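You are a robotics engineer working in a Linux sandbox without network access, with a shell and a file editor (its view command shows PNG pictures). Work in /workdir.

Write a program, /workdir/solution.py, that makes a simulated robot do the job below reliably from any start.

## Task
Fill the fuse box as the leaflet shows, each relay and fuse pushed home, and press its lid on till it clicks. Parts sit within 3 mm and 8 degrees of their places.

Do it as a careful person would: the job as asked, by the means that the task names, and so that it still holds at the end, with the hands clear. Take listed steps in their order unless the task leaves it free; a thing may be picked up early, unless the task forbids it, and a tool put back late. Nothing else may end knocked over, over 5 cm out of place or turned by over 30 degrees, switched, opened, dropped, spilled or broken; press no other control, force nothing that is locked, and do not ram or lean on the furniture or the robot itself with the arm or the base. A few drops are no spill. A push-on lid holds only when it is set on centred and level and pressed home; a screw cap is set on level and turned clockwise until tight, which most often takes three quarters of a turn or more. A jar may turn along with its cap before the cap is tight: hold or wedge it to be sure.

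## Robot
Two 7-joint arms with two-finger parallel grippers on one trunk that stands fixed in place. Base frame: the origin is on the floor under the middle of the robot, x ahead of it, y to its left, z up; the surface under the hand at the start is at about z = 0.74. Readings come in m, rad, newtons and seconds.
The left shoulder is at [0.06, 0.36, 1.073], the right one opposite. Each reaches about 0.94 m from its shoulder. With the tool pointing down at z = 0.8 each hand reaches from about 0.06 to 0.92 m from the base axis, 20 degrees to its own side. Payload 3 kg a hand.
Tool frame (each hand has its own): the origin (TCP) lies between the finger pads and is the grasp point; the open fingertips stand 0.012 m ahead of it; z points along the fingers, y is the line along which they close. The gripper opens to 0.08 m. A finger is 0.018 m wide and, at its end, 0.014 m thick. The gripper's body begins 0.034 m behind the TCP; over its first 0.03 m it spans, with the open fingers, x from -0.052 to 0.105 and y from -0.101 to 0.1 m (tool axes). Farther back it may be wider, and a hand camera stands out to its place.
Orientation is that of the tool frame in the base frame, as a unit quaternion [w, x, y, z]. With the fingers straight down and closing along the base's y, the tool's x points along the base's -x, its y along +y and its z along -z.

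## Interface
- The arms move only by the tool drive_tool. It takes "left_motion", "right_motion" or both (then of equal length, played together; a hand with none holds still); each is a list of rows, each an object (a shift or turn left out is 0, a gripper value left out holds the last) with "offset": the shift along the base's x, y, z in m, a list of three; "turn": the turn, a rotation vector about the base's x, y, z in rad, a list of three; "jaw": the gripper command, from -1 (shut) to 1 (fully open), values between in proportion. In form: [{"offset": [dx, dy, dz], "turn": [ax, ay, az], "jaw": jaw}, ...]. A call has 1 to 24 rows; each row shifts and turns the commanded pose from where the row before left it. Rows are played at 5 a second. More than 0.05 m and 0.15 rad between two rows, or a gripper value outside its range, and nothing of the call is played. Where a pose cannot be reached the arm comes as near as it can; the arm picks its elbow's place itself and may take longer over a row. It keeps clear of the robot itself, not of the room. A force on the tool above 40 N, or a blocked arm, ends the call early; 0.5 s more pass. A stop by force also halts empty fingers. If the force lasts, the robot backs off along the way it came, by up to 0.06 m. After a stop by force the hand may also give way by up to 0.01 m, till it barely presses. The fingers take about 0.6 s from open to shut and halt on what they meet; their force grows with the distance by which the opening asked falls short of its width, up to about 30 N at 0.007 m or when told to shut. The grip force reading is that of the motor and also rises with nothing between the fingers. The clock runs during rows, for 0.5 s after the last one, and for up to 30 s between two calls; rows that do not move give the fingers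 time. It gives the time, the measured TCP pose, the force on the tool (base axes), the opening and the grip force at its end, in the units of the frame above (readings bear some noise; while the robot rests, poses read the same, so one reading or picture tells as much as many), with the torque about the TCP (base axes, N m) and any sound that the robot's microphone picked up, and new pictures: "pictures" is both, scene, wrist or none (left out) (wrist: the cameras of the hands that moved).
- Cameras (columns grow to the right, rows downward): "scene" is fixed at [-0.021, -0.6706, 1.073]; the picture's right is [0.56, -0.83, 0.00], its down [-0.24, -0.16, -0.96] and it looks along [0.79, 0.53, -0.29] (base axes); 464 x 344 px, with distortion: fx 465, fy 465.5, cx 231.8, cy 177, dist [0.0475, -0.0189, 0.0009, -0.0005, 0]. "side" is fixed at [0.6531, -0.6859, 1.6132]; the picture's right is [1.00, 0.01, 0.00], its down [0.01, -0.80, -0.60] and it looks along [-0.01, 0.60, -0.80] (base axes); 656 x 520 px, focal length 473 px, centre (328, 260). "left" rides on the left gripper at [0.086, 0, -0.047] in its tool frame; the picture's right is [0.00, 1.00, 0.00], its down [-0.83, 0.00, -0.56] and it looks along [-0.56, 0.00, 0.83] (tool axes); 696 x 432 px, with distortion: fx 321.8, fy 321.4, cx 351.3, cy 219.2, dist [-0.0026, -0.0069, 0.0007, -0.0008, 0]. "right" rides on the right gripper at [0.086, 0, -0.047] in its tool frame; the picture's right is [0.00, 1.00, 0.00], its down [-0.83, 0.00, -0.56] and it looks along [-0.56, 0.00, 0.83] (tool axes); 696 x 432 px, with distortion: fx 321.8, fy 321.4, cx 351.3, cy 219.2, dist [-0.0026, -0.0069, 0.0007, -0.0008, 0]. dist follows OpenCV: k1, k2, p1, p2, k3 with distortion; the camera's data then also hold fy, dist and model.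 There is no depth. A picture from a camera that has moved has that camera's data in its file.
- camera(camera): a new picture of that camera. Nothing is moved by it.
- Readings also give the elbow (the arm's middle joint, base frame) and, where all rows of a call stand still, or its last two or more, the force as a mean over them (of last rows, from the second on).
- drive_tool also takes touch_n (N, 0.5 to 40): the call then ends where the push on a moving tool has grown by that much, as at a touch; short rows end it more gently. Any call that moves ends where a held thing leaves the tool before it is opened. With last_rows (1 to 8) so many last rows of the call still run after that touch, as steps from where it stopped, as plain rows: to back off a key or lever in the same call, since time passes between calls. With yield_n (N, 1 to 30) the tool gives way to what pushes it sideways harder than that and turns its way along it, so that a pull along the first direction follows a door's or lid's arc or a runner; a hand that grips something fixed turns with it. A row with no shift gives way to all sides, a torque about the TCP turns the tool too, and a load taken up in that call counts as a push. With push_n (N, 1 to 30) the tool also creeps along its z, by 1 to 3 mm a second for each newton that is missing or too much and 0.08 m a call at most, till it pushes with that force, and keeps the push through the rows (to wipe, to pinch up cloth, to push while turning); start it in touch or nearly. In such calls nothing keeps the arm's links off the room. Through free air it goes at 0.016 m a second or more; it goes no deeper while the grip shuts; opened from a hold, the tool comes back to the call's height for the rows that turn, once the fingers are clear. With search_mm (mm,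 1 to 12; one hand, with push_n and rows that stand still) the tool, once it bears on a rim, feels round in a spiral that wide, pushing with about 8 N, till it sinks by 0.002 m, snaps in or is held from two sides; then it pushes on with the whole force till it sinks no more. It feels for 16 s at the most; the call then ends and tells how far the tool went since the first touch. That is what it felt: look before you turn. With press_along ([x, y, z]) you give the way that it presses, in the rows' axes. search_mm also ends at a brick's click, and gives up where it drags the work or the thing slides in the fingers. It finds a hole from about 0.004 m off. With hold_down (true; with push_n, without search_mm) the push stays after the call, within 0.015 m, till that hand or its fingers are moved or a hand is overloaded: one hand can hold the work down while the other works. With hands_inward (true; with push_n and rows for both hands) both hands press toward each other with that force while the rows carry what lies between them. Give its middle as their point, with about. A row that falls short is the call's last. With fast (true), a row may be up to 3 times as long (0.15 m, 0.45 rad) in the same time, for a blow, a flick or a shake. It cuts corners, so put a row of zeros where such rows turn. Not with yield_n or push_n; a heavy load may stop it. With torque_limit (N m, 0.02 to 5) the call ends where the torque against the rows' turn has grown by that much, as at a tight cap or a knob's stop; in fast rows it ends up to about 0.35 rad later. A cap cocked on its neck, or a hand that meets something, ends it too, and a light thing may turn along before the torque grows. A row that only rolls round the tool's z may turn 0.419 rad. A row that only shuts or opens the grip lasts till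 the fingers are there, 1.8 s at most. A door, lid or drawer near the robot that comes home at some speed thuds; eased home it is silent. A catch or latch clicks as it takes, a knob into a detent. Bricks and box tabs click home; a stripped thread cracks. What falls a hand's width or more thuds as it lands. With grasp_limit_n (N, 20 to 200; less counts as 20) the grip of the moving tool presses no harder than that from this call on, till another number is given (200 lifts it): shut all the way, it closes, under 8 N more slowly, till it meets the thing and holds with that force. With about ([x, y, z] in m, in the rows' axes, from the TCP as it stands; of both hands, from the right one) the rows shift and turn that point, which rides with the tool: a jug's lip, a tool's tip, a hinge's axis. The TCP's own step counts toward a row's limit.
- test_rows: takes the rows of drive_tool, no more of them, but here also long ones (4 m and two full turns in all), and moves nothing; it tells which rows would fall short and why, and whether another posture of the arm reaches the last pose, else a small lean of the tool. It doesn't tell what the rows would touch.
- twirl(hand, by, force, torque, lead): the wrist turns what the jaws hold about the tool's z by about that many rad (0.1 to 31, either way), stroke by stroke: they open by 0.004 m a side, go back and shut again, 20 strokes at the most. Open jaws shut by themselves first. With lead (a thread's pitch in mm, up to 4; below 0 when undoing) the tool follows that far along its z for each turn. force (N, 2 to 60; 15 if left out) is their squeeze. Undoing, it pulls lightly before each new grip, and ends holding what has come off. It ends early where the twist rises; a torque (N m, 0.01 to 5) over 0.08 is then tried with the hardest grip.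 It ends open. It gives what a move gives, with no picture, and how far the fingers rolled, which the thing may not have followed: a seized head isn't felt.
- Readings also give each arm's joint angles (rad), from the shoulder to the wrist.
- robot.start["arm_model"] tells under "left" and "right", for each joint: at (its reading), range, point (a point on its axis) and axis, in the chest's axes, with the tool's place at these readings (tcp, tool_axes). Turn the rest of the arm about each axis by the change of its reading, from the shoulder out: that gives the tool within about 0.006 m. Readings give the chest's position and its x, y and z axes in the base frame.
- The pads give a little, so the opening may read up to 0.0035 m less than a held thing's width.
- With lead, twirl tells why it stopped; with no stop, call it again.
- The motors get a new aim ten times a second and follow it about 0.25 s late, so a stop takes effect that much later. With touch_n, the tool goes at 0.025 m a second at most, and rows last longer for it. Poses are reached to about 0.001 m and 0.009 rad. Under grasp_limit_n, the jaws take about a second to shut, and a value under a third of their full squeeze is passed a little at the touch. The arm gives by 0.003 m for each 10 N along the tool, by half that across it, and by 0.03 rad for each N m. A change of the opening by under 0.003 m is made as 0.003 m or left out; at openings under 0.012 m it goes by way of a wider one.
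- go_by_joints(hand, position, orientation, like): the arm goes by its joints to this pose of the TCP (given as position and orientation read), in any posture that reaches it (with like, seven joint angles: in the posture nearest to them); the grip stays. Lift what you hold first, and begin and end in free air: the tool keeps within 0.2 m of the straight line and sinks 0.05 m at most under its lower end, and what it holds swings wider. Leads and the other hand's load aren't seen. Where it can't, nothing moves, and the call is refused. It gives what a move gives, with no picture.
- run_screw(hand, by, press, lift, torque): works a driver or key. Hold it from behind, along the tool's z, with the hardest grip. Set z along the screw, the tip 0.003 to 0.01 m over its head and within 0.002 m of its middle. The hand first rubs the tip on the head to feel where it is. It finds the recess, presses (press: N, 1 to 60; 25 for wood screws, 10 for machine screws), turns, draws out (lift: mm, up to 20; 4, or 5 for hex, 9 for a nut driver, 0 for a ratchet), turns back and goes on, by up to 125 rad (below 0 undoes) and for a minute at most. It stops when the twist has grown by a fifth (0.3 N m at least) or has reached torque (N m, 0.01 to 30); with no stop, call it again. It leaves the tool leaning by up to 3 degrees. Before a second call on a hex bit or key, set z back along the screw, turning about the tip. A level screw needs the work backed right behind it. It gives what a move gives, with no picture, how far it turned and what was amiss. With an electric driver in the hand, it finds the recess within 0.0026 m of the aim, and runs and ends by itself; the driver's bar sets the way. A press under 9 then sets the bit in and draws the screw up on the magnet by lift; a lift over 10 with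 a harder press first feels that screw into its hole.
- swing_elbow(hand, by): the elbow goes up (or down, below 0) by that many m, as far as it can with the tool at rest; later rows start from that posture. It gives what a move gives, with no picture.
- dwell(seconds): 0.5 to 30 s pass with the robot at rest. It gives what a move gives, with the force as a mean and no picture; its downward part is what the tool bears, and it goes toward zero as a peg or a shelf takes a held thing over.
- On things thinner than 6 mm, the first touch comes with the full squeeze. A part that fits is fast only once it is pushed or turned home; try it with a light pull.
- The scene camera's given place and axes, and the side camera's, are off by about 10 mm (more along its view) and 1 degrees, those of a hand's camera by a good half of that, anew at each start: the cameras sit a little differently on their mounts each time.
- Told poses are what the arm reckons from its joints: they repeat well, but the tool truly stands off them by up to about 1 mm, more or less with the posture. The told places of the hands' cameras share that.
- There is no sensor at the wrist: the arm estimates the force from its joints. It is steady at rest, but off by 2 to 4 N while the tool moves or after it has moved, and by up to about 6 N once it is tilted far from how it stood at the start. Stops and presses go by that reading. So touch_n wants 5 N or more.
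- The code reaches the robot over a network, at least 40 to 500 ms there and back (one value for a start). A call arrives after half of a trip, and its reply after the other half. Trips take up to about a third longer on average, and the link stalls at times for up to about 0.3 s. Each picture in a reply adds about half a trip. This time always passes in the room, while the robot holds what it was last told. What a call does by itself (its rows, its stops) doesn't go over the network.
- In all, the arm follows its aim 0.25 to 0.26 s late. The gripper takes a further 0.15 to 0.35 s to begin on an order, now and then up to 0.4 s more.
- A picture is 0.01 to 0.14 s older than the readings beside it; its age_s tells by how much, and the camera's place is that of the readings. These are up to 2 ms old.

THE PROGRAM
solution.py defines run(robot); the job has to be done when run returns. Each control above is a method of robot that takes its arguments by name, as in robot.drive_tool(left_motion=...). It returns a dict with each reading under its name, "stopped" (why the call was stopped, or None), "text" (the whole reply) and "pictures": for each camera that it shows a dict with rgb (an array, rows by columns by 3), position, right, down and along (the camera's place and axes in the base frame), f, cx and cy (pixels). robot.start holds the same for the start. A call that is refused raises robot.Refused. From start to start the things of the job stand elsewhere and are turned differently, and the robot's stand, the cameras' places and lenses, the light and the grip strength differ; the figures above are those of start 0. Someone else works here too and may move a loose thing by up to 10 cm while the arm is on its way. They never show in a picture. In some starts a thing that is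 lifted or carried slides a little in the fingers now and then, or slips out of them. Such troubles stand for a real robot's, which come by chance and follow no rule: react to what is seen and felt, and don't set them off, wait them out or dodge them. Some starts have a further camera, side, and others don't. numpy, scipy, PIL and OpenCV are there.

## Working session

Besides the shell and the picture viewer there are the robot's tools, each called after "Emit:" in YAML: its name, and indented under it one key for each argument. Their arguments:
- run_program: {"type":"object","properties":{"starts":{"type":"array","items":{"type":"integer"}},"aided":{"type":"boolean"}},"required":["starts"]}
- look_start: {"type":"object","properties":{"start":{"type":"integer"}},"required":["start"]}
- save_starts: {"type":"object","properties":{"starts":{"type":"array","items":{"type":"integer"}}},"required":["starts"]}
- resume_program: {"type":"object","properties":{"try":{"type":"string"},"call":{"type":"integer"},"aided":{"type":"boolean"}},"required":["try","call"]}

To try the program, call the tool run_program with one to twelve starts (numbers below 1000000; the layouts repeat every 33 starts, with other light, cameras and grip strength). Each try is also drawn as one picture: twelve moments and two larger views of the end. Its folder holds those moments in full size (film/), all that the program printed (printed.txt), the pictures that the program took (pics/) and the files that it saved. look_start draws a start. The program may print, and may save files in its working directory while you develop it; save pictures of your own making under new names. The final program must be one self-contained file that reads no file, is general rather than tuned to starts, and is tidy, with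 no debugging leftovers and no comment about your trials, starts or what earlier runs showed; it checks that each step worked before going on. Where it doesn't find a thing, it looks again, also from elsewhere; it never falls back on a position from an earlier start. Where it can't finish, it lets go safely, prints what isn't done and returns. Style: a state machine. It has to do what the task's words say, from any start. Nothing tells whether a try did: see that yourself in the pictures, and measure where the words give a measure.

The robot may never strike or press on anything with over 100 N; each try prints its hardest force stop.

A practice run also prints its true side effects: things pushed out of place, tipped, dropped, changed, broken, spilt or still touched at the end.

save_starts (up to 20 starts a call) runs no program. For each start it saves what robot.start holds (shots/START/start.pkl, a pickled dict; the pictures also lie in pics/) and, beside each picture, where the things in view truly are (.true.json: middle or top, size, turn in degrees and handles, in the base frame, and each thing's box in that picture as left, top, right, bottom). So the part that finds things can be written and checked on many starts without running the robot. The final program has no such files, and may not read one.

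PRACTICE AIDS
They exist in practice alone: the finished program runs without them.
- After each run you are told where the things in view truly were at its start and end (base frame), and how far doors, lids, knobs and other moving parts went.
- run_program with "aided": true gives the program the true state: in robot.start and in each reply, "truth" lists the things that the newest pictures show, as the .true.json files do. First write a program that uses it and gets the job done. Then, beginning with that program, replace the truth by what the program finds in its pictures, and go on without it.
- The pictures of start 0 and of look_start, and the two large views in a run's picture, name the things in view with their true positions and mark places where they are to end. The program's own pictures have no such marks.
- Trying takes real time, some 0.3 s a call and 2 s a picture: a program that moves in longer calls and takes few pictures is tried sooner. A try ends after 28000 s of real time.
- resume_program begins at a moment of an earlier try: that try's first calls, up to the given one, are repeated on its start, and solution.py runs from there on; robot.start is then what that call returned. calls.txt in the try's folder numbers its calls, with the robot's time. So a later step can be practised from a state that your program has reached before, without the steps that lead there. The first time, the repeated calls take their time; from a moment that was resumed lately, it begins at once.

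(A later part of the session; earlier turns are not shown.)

View /workdir/v/a.png

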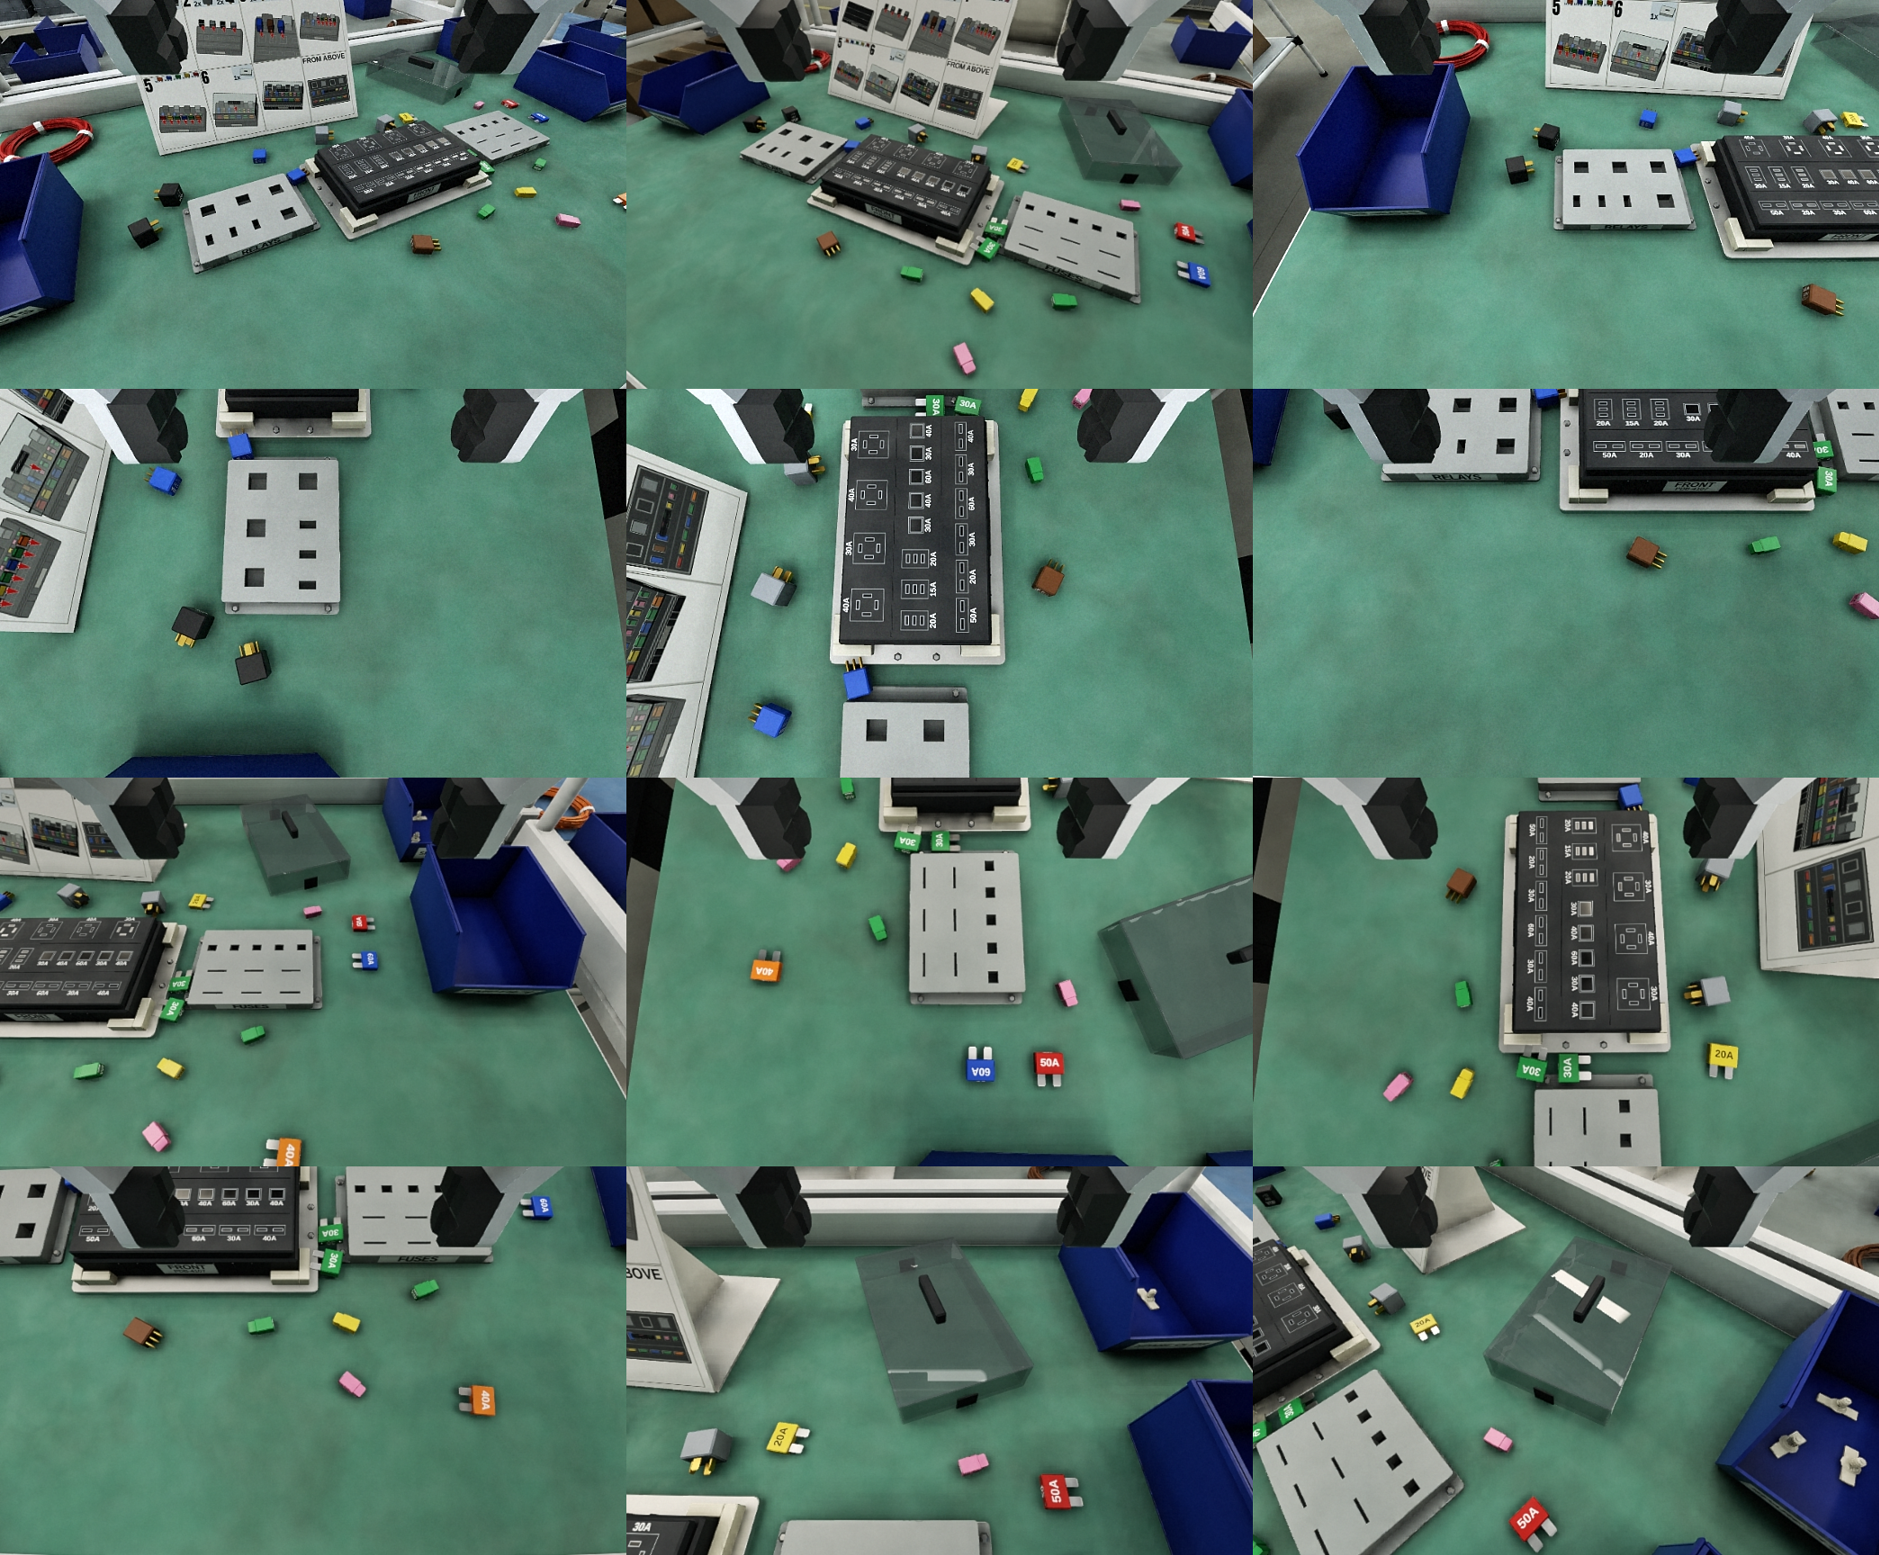

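Emit:
run_program:
  starts: [1,2,3,4,5,7,8,9,10,11,12,13]

```text
start 1: the program ran to its end; ended at 72 s after 46 calls; force stops 0; side effects: none; picture: runs/008_start1/film.png
truly, at the start (base frame, m): square relay middle [0.815, 0.24, 0.754], turned 169.0 degrees; square relay middle [0.753, 0.21, 0.754], turned -60.0 degrees; square relay middle [0.597, 0.249, 0.758], turned -90.0 degrees; square relay middle [0.787, 0.421, 0.754], turned 101.0 degrees; narrow relay middle [0.432, 0.164, 0.748], turned 133.0 degrees; narrow relay middle [0.705, 0.455, 0.75], turned 66.0 degrees; narrow relay middle [0.814, 0.317, 0.748], turned -157.0 degrees; cartridge fuse middle [0.784, 0.036, 0.746], turned -14.0 degrees; cartridge fuse middle [0.514, 0.056, 0.746], turned 115.0 degrees; cartridge fuse middle [0.772, 0.1, 0.746], turned -119.0 degrees; cartridge fuse middle [0.609, -0.053, 0.747], turned -112.0 degrees; cartridge fuse middle [0.497, 0.125, 0.746], turned -119.0 degrees; maxi fuse middle [0.749, -0.148, 0.744], turned 42.0 degrees; maxi fuse middle [0.609, -0.254, 0.746], turned -90.0 degrees; maxi fuse middle [0.42, 0.0, 0.744], turned -23.0 degrees; maxi fuse middle [0.661, -0.048, 0.749], turned 80.0 degrees
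truly, at the end (base frame, m): square relay middle [0.815, 0.24, 0.754], turned 169.0 degrees; square relay middle [0.753, 0.21, 0.754], turned -60.0 degrees; square relay middle [0.597, 0.249, 0.758], turned -90.0 degrees; square relay middle [0.787, 0.421, 0.754], turned 101.0 degrees; narrow relay middle [0.432, 0.164, 0.748], turned 133.0 degrees; narrow relay middle [0.705, 0.455, 0.75], turned 66.0 degrees; narrow relay middle [0.814, 0.317, 0.748], turned -157.0 degrees; cartridge fuse middle [0.784, 0.036, 0.746], turned -14.0 degrees; cartridge fuse middle [0.514, 0.056, 0.746], turned 115.0 degrees; cartridge fuse middle [0.772, 0.1, 0.746], turned -119.0 degrees; cartridge fuse middle [0.609, -0.053, 0.747], turned -112.0 degrees; cartridge fuse middle [0.497, 0.125, 0.746], turned -119.0 degrees; maxi fuse middle [0.749, -0.148, 0.744], turned 42.0 degrees; maxi fuse middle [0.609, -0.254, 0.746], turned -90.0 degrees; maxi fuse middle [0.42, 0.0, 0.744], turned -23.0 degrees; maxi fuse middle [0.661, -0.048, 0.749], turned 80.0 degrees

start 2: the program ran to its end; ended at 70 s after 46 calls; force stops 0; side effects: none; picture: runs/008_start2/film.png
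truly, at the start (base frame, m): square relay middle [0.445, 0.206, 0.754], turned 0.0 degrees; square relay middle [0.808, -0.125, 0.754], turned -129.0 degrees; square relay middle [0.806, 0.185, 0.754], turned 91.0 degrees; square relay middle [0.476, -0.021, 0.754], turned 21.0 degrees; narrow relay middle [0.608, 0.105, 0.753], turned -23.0 degrees; narrow relay middle [0.444, 0.109, 0.748], turned -21.0 degrees; narrow relay middle [0.618, 0.371, 0.748], turned -114.0 degrees; cartridge fuse middle [0.433, -0.13, 0.746], turned 70.0 degrees; cartridge fuse middle [0.465, -0.3, 0.746], turned 180.0 degrees; cartridge fuse middle [0.38, -0.287, 0.746], turned 180.0 degrees; cartridge fuse middle [0.758, -0.065, 0.746], turned 67.0 degrees; cartridge fuse middle [0.532, -0.105, 0.75], turned 180.0 degrees; maxi fuse middle [0.482, -0.251, 0.744], turned -178.0 degrees; maxi fuse middle [0.637, -0.427, 0.744], turned 44.0 degrees; maxi fuse middle [0.566, -0.402, 0.746], turned -166.0 degrees; maxi fuse middle [0.66, -0.196, 0.749], turned -91.0 degrees
truly, at the end (base frame, m): square relay middle [0.445, 0.206, 0.754], turned 0.0 degrees; square relay middle [0.808, -0.125, 0.754], turned -129.0 degrees; square relay middle [0.806, 0.185, 0.754], turned 91.0 degrees; square relay middle [0.476, -0.021, 0.754], turned 21.0 degrees; narrow relay middle [0.608, 0.105, 0.753], turned -23.0 degrees; narrow relay middle [0.444, 0.109, 0.748], turned -21.0 degrees; narrow relay middle [0.618, 0.371, 0.748], turned -114.0 degrees; cartridge fuse middle [0.433, -0.13, 0.746], turned 70.0 degrees; cartridge fuse middle [0.465, -0.3, 0.746], turned 180.0 degrees; cartridge fuse middle [0.38, -0.287, 0.746], turned 180.0 degrees; cartridge fuse middle [0.758, -0.065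, 0.746], turned 67.0 degrees; cartridge fuse middle [0.532, -0.105, 0.75], turned 180.0 degrees; maxi fuse middle [0.482, -0.251, 0.744], turned -178.0 degrees; maxi fuse middle [0.637, -0.427, 0.744], turned 44.0 degrees; maxi fuse middle [0.566, -0.402, 0.746], turned -166.0 degrees; maxi fuse middle [0.66, -0.196, 0.749], turned -91.0 degrees

start 3: the program ran to its end; ended at 58 s after 46 calls; force stops 0; side effects: none; picture: runs/008_start3/film.png
truly, at the start (base frame, m): square relay middle [0.744, 0.076, 0.754], turned 32.0 degrees; square relay middle [0.747, 0.188, 0.754], turned -90.0 degrees; square relay middle [0.512, 0.287, 0.755], turned -127.0 degrees; square relay middle [0.45, -0.013, 0.754], turned -178.0 degrees; narrow relay middle [0.637, 0.101, 0.752], turned -90.0 degrees; narrow relay middle [0.419, 0.352, 0.748], turned 92.0 degrees; narrow relay middle [0.688, 0.292, 0.748], turned -84.0 degrees; cartridge fuse middle [0.445, -0.233, 0.746], turned 20.0 degrees; cartridge fuse middle [0.491, -0.356, 0.746], turned -98.0 degrees; cartridge fuse middle [0.62, -0.435, 0.746], turned -91.0 degrees; cartridge fuse middle [0.765, -0.093, 0.746], turned 56.0 degrees; cartridge fuse middle [0.455, 0.053, 0.746], turned 164.0 degrees; maxi fuse middle [0.749, -0.15, 0.744], turned -58.0 degrees; maxi fuse middle [0.393, -0.147, 0.744], turned 176.0 degrees; maxi fuse middle [0.731, -0.213, 0.744], turned -113.0 degrees; maxi fuse middle [0.388, -0.092, 0.744], turned 162.0 degrees
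truly, at the end (base frame, m): square relay middle [0.744, 0.076, 0.754], turned 32.0 degrees; square relay middle [0.747, 0.188, 0.754], turned -90.0 degrees; square relay middle [0.512, 0.287, 0.755], turned -127.0 degrees; square relay middle [0.45, -0.013, 0.754], turned -178.0 degrees; narrow relay middle [0.637, 0.101, 0.752], turned -90.0 degrees; narrow relay middle [0.419, 0.352, 0.748], turned 92.0 degrees; narrow relay middle [0.688, 0.292, 0.748], turned -84.0 degrees; cartridge fuse middle [0.445, -0.233, 0.746], turned 20.0 degrees; cartridge fuse middle [0.491, -0.356, 0.746], turned -98.0 degrees; cartridge fuse middle [0.62, -0.435, 0.746], turned -91.0 degrees; cartridge fuse middle [0.765, -0.093, 0.746], turned 56.0 degrees; cartridge fuse middle [0.455, 0.053, 0.746], turned 164.0 degrees; maxi fuse middle [0.749, -0.15, 0.744], turned -58.0 degrees; maxi fuse middle [0.393, -0.147, 0.744], turned 176.0 degrees; maxi fuse middle [0.731, -0.213, 0.744], turned -113.0 degrees; maxi fuse middle [0.388, -0.092, 0.744], turned 162.0 degrees

start 4: the program ran to its end; ended at 64 s after 46 calls; force stops 0; side effects: none; picture: runs/008_start4/film.png
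truly, at the start (base frame, m): square relay middle [0.771, 0.252, 0.754], turned 25.0 degrees; square relay middle [0.788, -0.02, 0.754], turned -17.0 degrees; square relay middle [0.475, 0.297, 0.754], turned -91.0 degrees; square relay middle [0.447, 0.057, 0.754], turned 35.0 degrees; narrow relay middle [0.486, -0.023, 0.748], turned 167.0 degrees; narrow relay middle [0.781, 0.047, 0.748], turned 118.0 degrees; narrow relay middle [0.716, 0.116, 0.748], turned 88.0 degrees; cartridge fuse middle [0.617, -0.463, 0.746], turned 59.0 degrees; cartridge fuse middle [0.416, -0.246, 0.746], turned 131.0 degrees; cartridge fuse middle [0.627, -0.201, 0.752], turned -1.0 degrees; cartridge fuse middle [0.742, -0.401, 0.746], turned -112.0 degrees; cartridge fuse middle [0.48, -0.42, 0.746], turned -42.0 degrees; maxi fuse middle [0.493, -0.191, 0.744], turned 159.0 degrees; maxi fuse middle [0.789, -0.14, 0.744], turned 2.0 degrees; maxi fuse middle [0.442, -0.108, 0.744], turned 29.0 degrees; maxi fuse middle [0.45, -0.334, 0.744], turned 143.0 degrees
truly, at the end (base frame, m): square relay middle [0.771, 0.252, 0.754], turned 25.0 degrees; square relay middle [0.788, -0.02, 0.754], turned -17.0 degrees; square relay middle [0.475, 0.297, 0.754], turned -91.0 degrees; square relay middle [0.447, 0.057, 0.754], turned 35.0 degrees; narrow relay middle [0.486, -0.023, 0.748], turned 167.0 degrees; narrow relay middle [0.781, 0.047, 0.748], turned 118.0 degrees; narrow relay middle [0.716, 0.116, 0.748], turned 88.0 degrees; cartridge fuse middle [0.617, -0.463, 0.746], turned 59.0 degrees; cartridge fuse middle [0.416, -0.246, 0.746], turned 131.0 degrees; cartridge fuse middle [0.627, -0.201, 0.752], turned -1.0 degrees; cartridge fuse middle [0.742, -0.401,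 0.746], turned -112.0 degrees; cartridge fuse middle [0.48, -0.42, 0.746], turned -42.0 degrees; maxi fuse middle [0.493, -0.191, 0.744], turned 159.0 degrees; maxi fuse middle [0.789, -0.14, 0.744], turned 2.0 degrees; maxi fuse middle [0.442, -0.108, 0.744], turned 29.0 degrees; maxi fuse middle [0.45, -0.334, 0.744], turned 143.0 degrees

start 5: the program ran to its end; ended at 67 s after 46 calls; force stops 0; side effects: none; picture: runs/008_start5/film.png
truly, at the start (base frame, m): square relay middle [0.462, 0.307, 0.754], turned -42.0 degrees; square relay middle [0.753, -0.002, 0.754], turned -175.0 degrees; square relay middle [0.722, 0.128, 0.754], turned 14.0 degrees; square relay middle [0.454, -0.04, 0.754], turned 17.0 degrees; narrow relay middle [0.753, 0.185, 0.748], turned -157.0 degrees; narrow relay middle [0.41, 0.06, 0.748], turned -117.0 degrees; narrow relay middle [0.481, 0.03, 0.752], turned 3.0 degrees; cartridge fuse middle [0.441, -0.096, 0.746], turned 37.0 degrees; cartridge fuse middle [0.598, -0.199, 0.746], turned -171.0 degrees; cartridge fuse middle [0.743, -0.066, 0.746], turned -17.0 degrees; cartridge fuse middle [0.557, -0.198, 0.747], turned -99.0 degrees; cartridge fuse middle [0.485, -0.438, 0.746], turned 26.0 degrees; maxi fuse middle [0.655, -0.459, 0.744], turned -92.0 degrees; maxi fuse middle [0.455, -0.371, 0.744], turned 99.0 degrees; maxi fuse middle [0.465, -0.21, 0.744], turned -130.0 degrees; maxi fuse middle [0.411, -0.183, 0.744], turned 0.0 degrees
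truly, at the end (base frame, m): square relay middle [0.462, 0.307, 0.754], turned -42.0 degrees; square relay middle [0.753, -0.002, 0.754], turned -175.0 degrees; square relay middle [0.722, 0.128, 0.754], turned 14.0 degrees; square relay middle [0.454, -0.04, 0.754], turned 17.0 degrees; narrow relay middle [0.753, 0.185, 0.748], turned -157.0 degrees; narrow relay middle [0.41, 0.06, 0.748], turned -117.0 degrees; narrow relay middle [0.481, 0.03, 0.752], turned 3.0 degrees; cartridge fuse middle [0.441, -0.096, 0.746], turned 37.0 degrees; cartridge fuse middle [0.598, -0.199, 0.746], turned -171.0 degrees; cartridge fuse middle [0.743, -0.066, 0.746], turned -17.0 degrees; cartridge fuse middle [0.557, -0.198, 0.747], turned -99.0 degrees; cartridge fuse middle [0.485, -0.438, 0.746], turned 26.0 degrees; maxi fuse middle [0.655, -0.459, 0.744], turned -92.0 degrees; maxi fuse middle [0.455, -0.371, 0.744], turned 99.0 degrees; maxi fuse middle [0.465, -0.21, 0.744], turned -130.0 degrees; maxi fuse middle [0.411, -0.183, 0.744], turned 0.0 degrees

start 7: the program ran to its end; ended at 74 s after 46 calls; force stops 0; side effects: none; picture: runs/008_start7/film.png
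truly, at the start (base frame, m): square relay middle [0.714, 0.296, 0.754], turned 91.0 degrees; square relay middle [0.747, 0.136, 0.754], turned 57.0 degrees; square relay middle [0.468, 0.365, 0.754], turned 15.0 degrees; square relay middle [0.715, 0.207, 0.754], turned 114.0 degrees; narrow relay middle [0.711, 0.446, 0.748], turned -116.0 degrees; narrow relay middle [0.741, 0.004, 0.748], turned -118.0 degrees; narrow relay middle [0.472, 0.164, 0.748], turned -91.0 degrees; cartridge fuse middle [0.745, -0.047, 0.746], turned -126.0 degrees; cartridge fuse middle [0.487, -0.252, 0.746], turned -86.0 degrees; cartridge fuse middle [0.698, -0.01, 0.747], turned -11.0 degrees; cartridge fuse middle [0.513, -0.103, 0.746], turned -159.0 degrees; cartridge fuse middle [0.554, -0.321, 0.747], turned -68.0 degrees; maxi fuse middle [0.659, -0.383, 0.744], turned 34.0 degrees; maxi fuse middle [0.637, -0.103, 0.749], turned -113.0 degrees; maxi fuse middle [0.415, -0.129, 0.744], turned 24.0 degrees; maxi fuse middle [0.425, 0.056, 0.744], turned -36.0 degrees
truly, at the end (base frame, m): square relay middle [0.714, 0.296, 0.754], turned 91.0 degrees; square relay middle [0.747, 0.136, 0.754], turned 57.0 degrees; square relay middle [0.468, 0.365, 0.754], turned 15.0 degrees; square relay middle [0.715, 0.207, 0.754], turned 114.0 degrees; narrow relay middle [0.711, 0.446, 0.748], turned -116.0 degrees; narrow relay middle [0.741, 0.004, 0.748], turned -118.0 degrees; narrow relay middle [0.472, 0.164, 0.748], turned -91.0 degrees; cartridge fuse middle [0.745, -0.047, 0.746], turned -126.0 degrees; cartridge fuse middle [0.487, -0.252, 0.746], turned -86.0 degrees; cartridge fuse middle [0.698, -0.01, 0.747], turned -11.0 degrees; cartridge fuse middle [0.513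, -0.103, 0.746], turned -159.0 degrees; cartridge fuse middle [0.554, -0.321, 0.747], turned -68.0 degrees; maxi fuse middle [0.659, -0.383, 0.744], turned 34.0 degrees; maxi fuse middle [0.637, -0.103, 0.749], turned -113.0 degrees; maxi fuse middle [0.415, -0.129, 0.744], turned 24.0 degrees; maxi fuse middle [0.425, 0.056, 0.744], turned -36.0 degrees

start 8: the program ran to its end; ended at 72 s after 46 calls; force stops 0; side effects: none; picture: runs/008_start8/film.png
truly, at the start (base frame, m): square relay middle [0.796, 0.249, 0.754], turned 171.0 degrees; square relay middle [0.792, 0.145, 0.754], turned 139.0 degrees; square relay middle [0.468, 0.18, 0.754], turned 70.0 degrees; square relay middle [0.585, 0.54, 0.754], turned -53.0 degrees; narrow relay middle [0.719, 0.49, 0.748], turned 128.0 degrees; narrow relay middle [0.583, 0.252, 0.752], turned -126.0 degrees; narrow relay middle [0.444, 0.242, 0.748], turned 43.0 degrees; cartridge fuse middle [0.624, -0.337, 0.746], turned -142.0 degrees; cartridge fuse middle [0.723, -0.265, 0.746], turned -18.0 degrees; cartridge fuse middle [0.682, -0.055, 0.747], turned -90.0 degrees; cartridge fuse middle [0.54, -0.105, 0.746], turned 9.0 degrees; cartridge fuse middle [0.735, -0.069, 0.746], turned 37.0 degrees; maxi fuse middle [0.501, -0.019, 0.744], turned 161.0 degrees; maxi fuse middle [0.478, -0.137, 0.744], turned -53.0 degrees; maxi fuse middle [0.627, -0.059, 0.748], turned 90.0 degrees; maxi fuse middle [0.785, 0.005, 0.744], turned 21.0 degrees
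truly, at the end (base frame, m): square relay middle [0.796, 0.249, 0.754], turned 171.0 degrees; square relay middle [0.792, 0.145, 0.754], turned 139.0 degrees; square relay middle [0.468, 0.18, 0.754], turned 70.0 degrees; square relay middle [0.585, 0.54, 0.754], turned -53.0 degrees; narrow relay middle [0.719, 0.49, 0.748], turned 128.0 degrees; narrow relay middle [0.583, 0.252, 0.752], turned -126.0 degrees; narrow relay middle [0.444, 0.242, 0.748], turned 43.0 degrees; cartridge fuse middle [0.624, -0.337, 0.746], turned -142.0 degrees; cartridge fuse middle [0.723, -0.265, 0.746], turned -18.0 degrees; cartridge fuse middle [0.682, -0.055, 0.747], turned -90.0 degrees; cartridge fuse middle [0.54, -0.105, 0.746], turned 9.0 degrees; cartridge fuse middle [0.735, -0.069, 0.746], turned 37.0 degrees; maxi fuse middle [0.501, -0.019, 0.744], turned 161.0 degrees; maxi fuse middle [0.478, -0.137, 0.744], turned -53.0 degrees; maxi fuse middle [0.627, -0.059, 0.748], turned 90.0 degrees; maxi fuse middle [0.785, 0.005, 0.744], turned 21.0 degrees

start 9: the program ran to its end; ended at 75 s after 46 calls; force stops 0; side effects: none; picture: runs/008_start9/film.png
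truly, at the start (base frame, m): square relay middle [0.535, 0.147, 0.754], turned 104.0 degrees; square relay middle [0.792, 0.185, 0.754], turned 99.0 degrees; square relay middle [0.596, 0.373, 0.754], turned 68.0 degrees; square relay middle [0.715, 0.357, 0.754], turned -146.0 degrees; narrow relay middle [0.784, 0.101, 0.748], turned 65.0 degrees; narrow relay middle [0.561, 0.245, 0.748], turned 38.0 degrees; narrow relay middle [0.465, 0.149, 0.748], turned 114.0 degrees; cartridge fuse middle [0.555, -0.405, 0.746], turned -96.0 degrees; cartridge fuse middle [0.489, 0.031, 0.746], turned -33.0 degrees; cartridge fuse middle [0.513, -0.36, 0.746], turned -5.0 degrees; cartridge fuse middle [0.764, -0.391, 0.746], turned -102.0 degrees; cartridge fuse middle [0.758, -0.281, 0.746], turned 67.0 degrees; maxi fuse middle [0.63, -0.2, 0.749], turned -107.0 degrees; maxi fuse middle [0.812, -0.062, 0.744], turned -122.0 degrees; maxi fuse middle [0.771, -0.476, 0.744], turned 72.0 degrees; maxi fuse middle [0.537, -0.277, 0.744], turned -31.0 degrees
truly, at the end (base frame, m): square relay middle [0.535, 0.147, 0.754], turned 104.0 degrees; square relay middle [0.792, 0.185, 0.754], turned 99.0 degrees; square relay middle [0.596, 0.373, 0.754], turned 68.0 degrees; square relay middle [0.715, 0.357, 0.754], turned -146.0 degrees; narrow relay middle [0.784, 0.101, 0.748], turned 65.0 degrees; narrow relay middle [0.561, 0.245, 0.748], turned 38.0 degrees; narrow relay middle [0.465, 0.149, 0.748], turned 114.0 degrees; cartridge fuse middle [0.555, -0.405, 0.746], turned -96.0 degrees; cartridge fuse middle [0.489, 0.031, 0.746], turned -33.0 degrees; cartridge fuse middle [0.513, -0.36, 0.746], turned -5.0 degrees; cartridge fuse middle [0.764, -0.391,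 0.746], turned -102.0 degrees; cartridge fuse middle [0.758, -0.281, 0.746], turned 67.0 degrees; maxi fuse middle [0.63, -0.2, 0.749], turned -107.0 degrees; maxi fuse middle [0.812, -0.062, 0.744], turned -122.0 degrees; maxi fuse middle [0.771, -0.476, 0.744], turned 72.0 degrees; maxi fuse middle [0.537, -0.277, 0.744], turned -31.0 degrees

start 10: the program ran to its end; ended at 63 s after 46 calls; force stops 0; side effects: none; picture: runs/008_start10/film.png
truly, at the start (base frame, m): square relay middle [0.659, 0.331, 0.754], turned -114.0 degrees; square relay middle [0.801, 0.058, 0.754], turned -78.0 degrees; square relay middle [0.836, -0.137, 0.754], turned 51.0 degrees; square relay middle [0.496, 0.043, 0.754], turned 94.0 degrees; narrow relay middle [0.516, 0.248, 0.748], turned -48.0 degrees; narrow relay middle [0.653, 0.103, 0.75], turned -104.0 degrees; narrow relay middle [0.818, 0.229, 0.748], turned 62.0 degrees; cartridge fuse middle [0.583, -0.139, 0.746], turned -58.0 degrees; cartridge fuse middle [0.546, 0.0, 0.746], turned -100.0 degrees; cartridge fuse middle [0.597, -0.352, 0.746], turned 122.0 degrees; cartridge fuse middle [0.69, -0.491, 0.746], turned 56.0 degrees; cartridge fuse middle [0.599, -0.406, 0.746], turned 127.0 degrees; maxi fuse middle [0.49, -0.092, 0.744], turned -62.0 degrees; maxi fuse middle [0.664, -0.199, 0.749], turned -90.0 degrees; maxi fuse middle [0.765, -0.415, 0.744], turned -113.0 degrees; maxi fuse middle [0.825, -0.021, 0.744], turned -53.0 degrees
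truly, at the end (base frame, m): square relay middle [0.659, 0.331, 0.754], turned -114.0 degrees; square relay middle [0.801, 0.058, 0.754], turned -78.0 degrees; square relay middle [0.836, -0.137, 0.754], turned 51.0 degrees; square relay middle [0.496, 0.043, 0.754], turned 94.0 degrees; narrow relay middle [0.516, 0.248, 0.748], turned -48.0 degrees; narrow relay middle [0.653, 0.103, 0.75], turned -104.0 degrees; narrow relay middle [0.818, 0.229, 0.748], turned 62.0 degrees; cartridge fuse middle [0.583, -0.139, 0.746], turned -58.0 degrees; cartridge fuse middle [0.546, 0.0, 0.746], turned -100.0 degrees; cartridge fuse middle [0.597, -0.352, 0.746], turned 122.0 degrees; cartridge fuse middle [0.599, -0.406, 0.746], turned 127.0 degrees; maxi fuse middle [0.49, -0.092, 0.744], turned -62.0 degrees; maxi fuse middle [0.664, -0.199, 0.749], turned -90.0 degrees; maxi fuse middle [0.765, -0.415, 0.744], turned -113.0 degrees; maxi fuse middle [0.825, -0.021, 0.744], turned -53.0 degrees; maxi fuse middle [0.788, -0.312, 0.744], turned -95.0 degrees

start 11: the program ran to its end; ended at 66 s after 53 calls; force stops 0; side effects: none; picture: runs/008_start11/film.png
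truly, at the start (base frame, m): square relay middle [0.359, 0.032, 0.754], turned 171.0 degrees; square relay middle [0.705, 0.057, 0.754], turned 154.0 degrees; square relay middle [0.702, 0.226, 0.754], turned -9.0 degrees; square relay middle [0.71, -0.115, 0.754], turned -107.0 degrees; narrow relay middle [0.49, 0.202, 0.748], turned 164.0 degrees; narrow relay middle [0.724, -0.057, 0.748], turned -101.0 degrees; narrow relay middle [0.414, 0.058, 0.748], turned -172.0 degrees; cartridge fuse middle [0.498, -0.317, 0.746], turned 26.0 degrees; cartridge fuse middle [0.427, -0.144, 0.746], turned 58.0 degrees; cartridge fuse middle [0.463, -0.268, 0.746], turned 53.0 degrees; cartridge fuse middle [0.835, -0.254, 0.746], turned -70.0 degrees; cartridge fuse middle [0.7, -0.242, 0.747], turned -41.0 degrees; maxi fuse middle [0.362, -0.209, 0.744], turned 142.0 degrees; maxi fuse middle [0.497, -0.5, 0.744], turned -116.0 degrees; maxi fuse middle [0.591, -0.256, 0.747], turned 90.0 degrees; maxi fuse middle [0.708, -0.175, 0.744], turned 166.0 degrees
truly, at the end (base frame, m): square relay middle [0.359, 0.032, 0.754], turned 171.0 degrees; square relay middle [0.705, 0.057, 0.754], turned 154.0 degrees; square relay middle [0.702, 0.226, 0.754], turned -9.0 degrees; square relay middle [0.71, -0.115, 0.754], turned -107.0 degrees; narrow relay middle [0.49, 0.202, 0.748], turned 164.0 degrees; narrow relay middle [0.724, -0.057, 0.748], turned -101.0 degrees; narrow relay middle [0.414, 0.058, 0.748], turned -172.0 degrees; cartridge fuse middle [0.498, -0.317, 0.746], turned 26.0 degrees; cartridge fuse middle [0.427, -0.144, 0.746], turned 58.0 degrees; cartridge fuse middle [0.463, -0.268, 0.746], turned 53.0 degrees; cartridge fuse middle [0.835,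 -0.254, 0.746], turned -70.0 degrees; cartridge fuse middle [0.7, -0.242, 0.747], turned -41.0 degrees; maxi fuse middle [0.362, -0.209, 0.744], turned 142.0 degrees; maxi fuse middle [0.497, -0.5, 0.744], turned -116.0 degrees; maxi fuse middle [0.591, -0.256, 0.747], turned 90.0 degrees; maxi fuse middle [0.708, -0.175, 0.744], turned 166.0 degrees

start 12: the program ran to its end; ended at 66 s after 53 calls; force stops 0; side effects: none; picture: runs/008_start12/film.png
truly, at the start (base frame, m): square relay middle [0.735, 0.193, 0.754], turned -23.0 degrees; square relay middle [0.752, -0.195, 0.754], turned -85.0 degrees; square relay middle [0.751, -0.052, 0.754], turned 90.0 degrees; square relay middle [0.758, 0.022, 0.754], turned 62.0 degrees; narrow relay middle [0.434, 0.287, 0.748], turned 123.0 degrees; narrow relay middle [0.699, -0.025, 0.748], turned -51.0 degrees; narrow relay middle [0.602, 0.309, 0.748], turned -8.0 degrees; cartridge fuse middle [0.479, -0.497, 0.746], turned 115.0 degrees; cartridge fuse middle [0.461, -0.136, 0.746], turned 95.0 degrees; cartridge fuse middle [0.608, -0.444, 0.75], turned -110.0 degrees; cartridge fuse middle [0.499, -0.366, 0.746], turned 68.0 degrees; cartridge fuse middle [0.447, -0.41, 0.746], turned 128.0 degrees; maxi fuse middle [0.711, -0.136, 0.744], turned -54.0 degrees; maxi fuse middle [0.659, -0.258, 0.748], turned 13.0 degrees; maxi fuse middle [0.424, -0.362, 0.744], turned 174.0 degrees; maxi fuse middle [0.458, -0.283, 0.744], turned -81.0 degrees
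truly, at the end (base frame, m): square relay middle [0.735, 0.193, 0.754], turned -23.0 degrees; square relay middle [0.752, -0.195, 0.754], turned -85.0 degrees; square relay middle [0.751, -0.052, 0.754], turned 90.0 degrees; square relay middle [0.758, 0.022, 0.754], turned 62.0 degrees; narrow relay middle [0.434, 0.287, 0.748], turned 123.0 degrees; narrow relay middle [0.699, -0.025, 0.748], turned -51.0 degrees; narrow relay middle [0.602, 0.309, 0.748], turned -8.0 degrees; cartridge fuse middle [0.479, -0.497, 0.746], turned 115.0 degrees; cartridge fuse middle [0.461, -0.136, 0.746], turned 95.0 degrees; cartridge fuse middle [0.608, -0.444, 0.75], turned -110.0 degrees; cartridge fuse middle [0.499, -0.366, 0.746], turned 68.0 degrees; cartridge fuse middle [0.447, -0.41, 0.746], turned 128.0 degrees; maxi fuse middle [0.711, -0.136, 0.744], turned -54.0 degrees; maxi fuse middle [0.659, -0.258, 0.748], turned 13.0 degrees; maxi fuse middle [0.424, -0.362, 0.744], turned 174.0 degrees; maxi fuse middle [0.458, -0.283, 0.744], turned -81.0 degrees

start 13: the program ran to its end; ended at 64 s after 46 calls; force stops 0; side effects: none; picture: runs/008_start13/film.png
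truly, at the start (base frame, m): square relay middle [0.713, 0.213, 0.754], turned 52.0 degrees; square relay middle [0.431, 0.033, 0.754], turned -16.0 degrees; square relay middle [0.448, 0.094, 0.754], turned 171.0 degrees; square relay middle [0.685, 0.124, 0.754], turned -171.0 degrees; narrow relay middle [0.721, 0.033, 0.748], turned 62.0 degrees; narrow relay middle [0.617, 0.335, 0.748], turned -122.0 degrees; narrow relay middle [0.742, 0.092, 0.748], turned -153.0 degrees; cartridge fuse middle [0.593, -0.469, 0.746], turned 139.0 degrees; cartridge fuse middle [0.477, -0.45, 0.746], turned 35.0 degrees; cartridge fuse middle [0.39, -0.265, 0.746], turned -33.0 degrees; cartridge fuse middle [0.796, -0.184, 0.746], turned 7.0 degrees; cartridge fuse middle [0.41, -0.158, 0.746], turned 36.0 degrees; maxi fuse middle [0.515, -0.198, 0.747], turned -94.0 degrees; maxi fuse middle [0.754, -0.262, 0.744], turned 100.0 degrees; maxi fuse middle [0.562, -0.201, 0.749], turned 92.0 degrees; maxi fuse middle [0.734, -0.082, 0.744], turned -105.0 degrees
truly, at the end (base frame, m): square relay middle [0.713, 0.213, 0.754], turned 52.0 degrees; square relay middle [0.431, 0.033, 0.754], turned -16.0 degrees; square relay middle [0.448, 0.094, 0.754], turned 171.0 degrees; square relay middle [0.685, 0.124, 0.754], turned -171.0 degrees; narrow relay middle [0.721, 0.033, 0.748], turned 62.0 degrees; narrow relay middle [0.617, 0.335, 0.748], turned -122.0 degrees; narrow relay middle [0.742, 0.092, 0.748], turned -153.0 degrees; cartridge fuse middle [0.593, -0.469, 0.746], turned 139.0 degrees; cartridge fuse middle [0.477, -0.45, 0.746], turned 35.0 degrees; cartridge fuse middle [0.39, -0.265, 0.746], turned -33.0 degrees; cartridge fuse middle [0.796, -0.184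, 0.746], turned 7.0 degrees; cartridge fuse middle [0.41, -0.158, 0.746], turned 36.0 degrees; maxi fuse middle [0.515, -0.198, 0.747], turned -94.0 degrees; maxi fuse middle [0.754, -0.262, 0.744], turned 100.0 degrees; maxi fuse middle [0.562, -0.201, 0.749], turned 92.0 degrees; maxi fuse middle [0.734, -0.082, 0.744], turned -105.0 degrees
```

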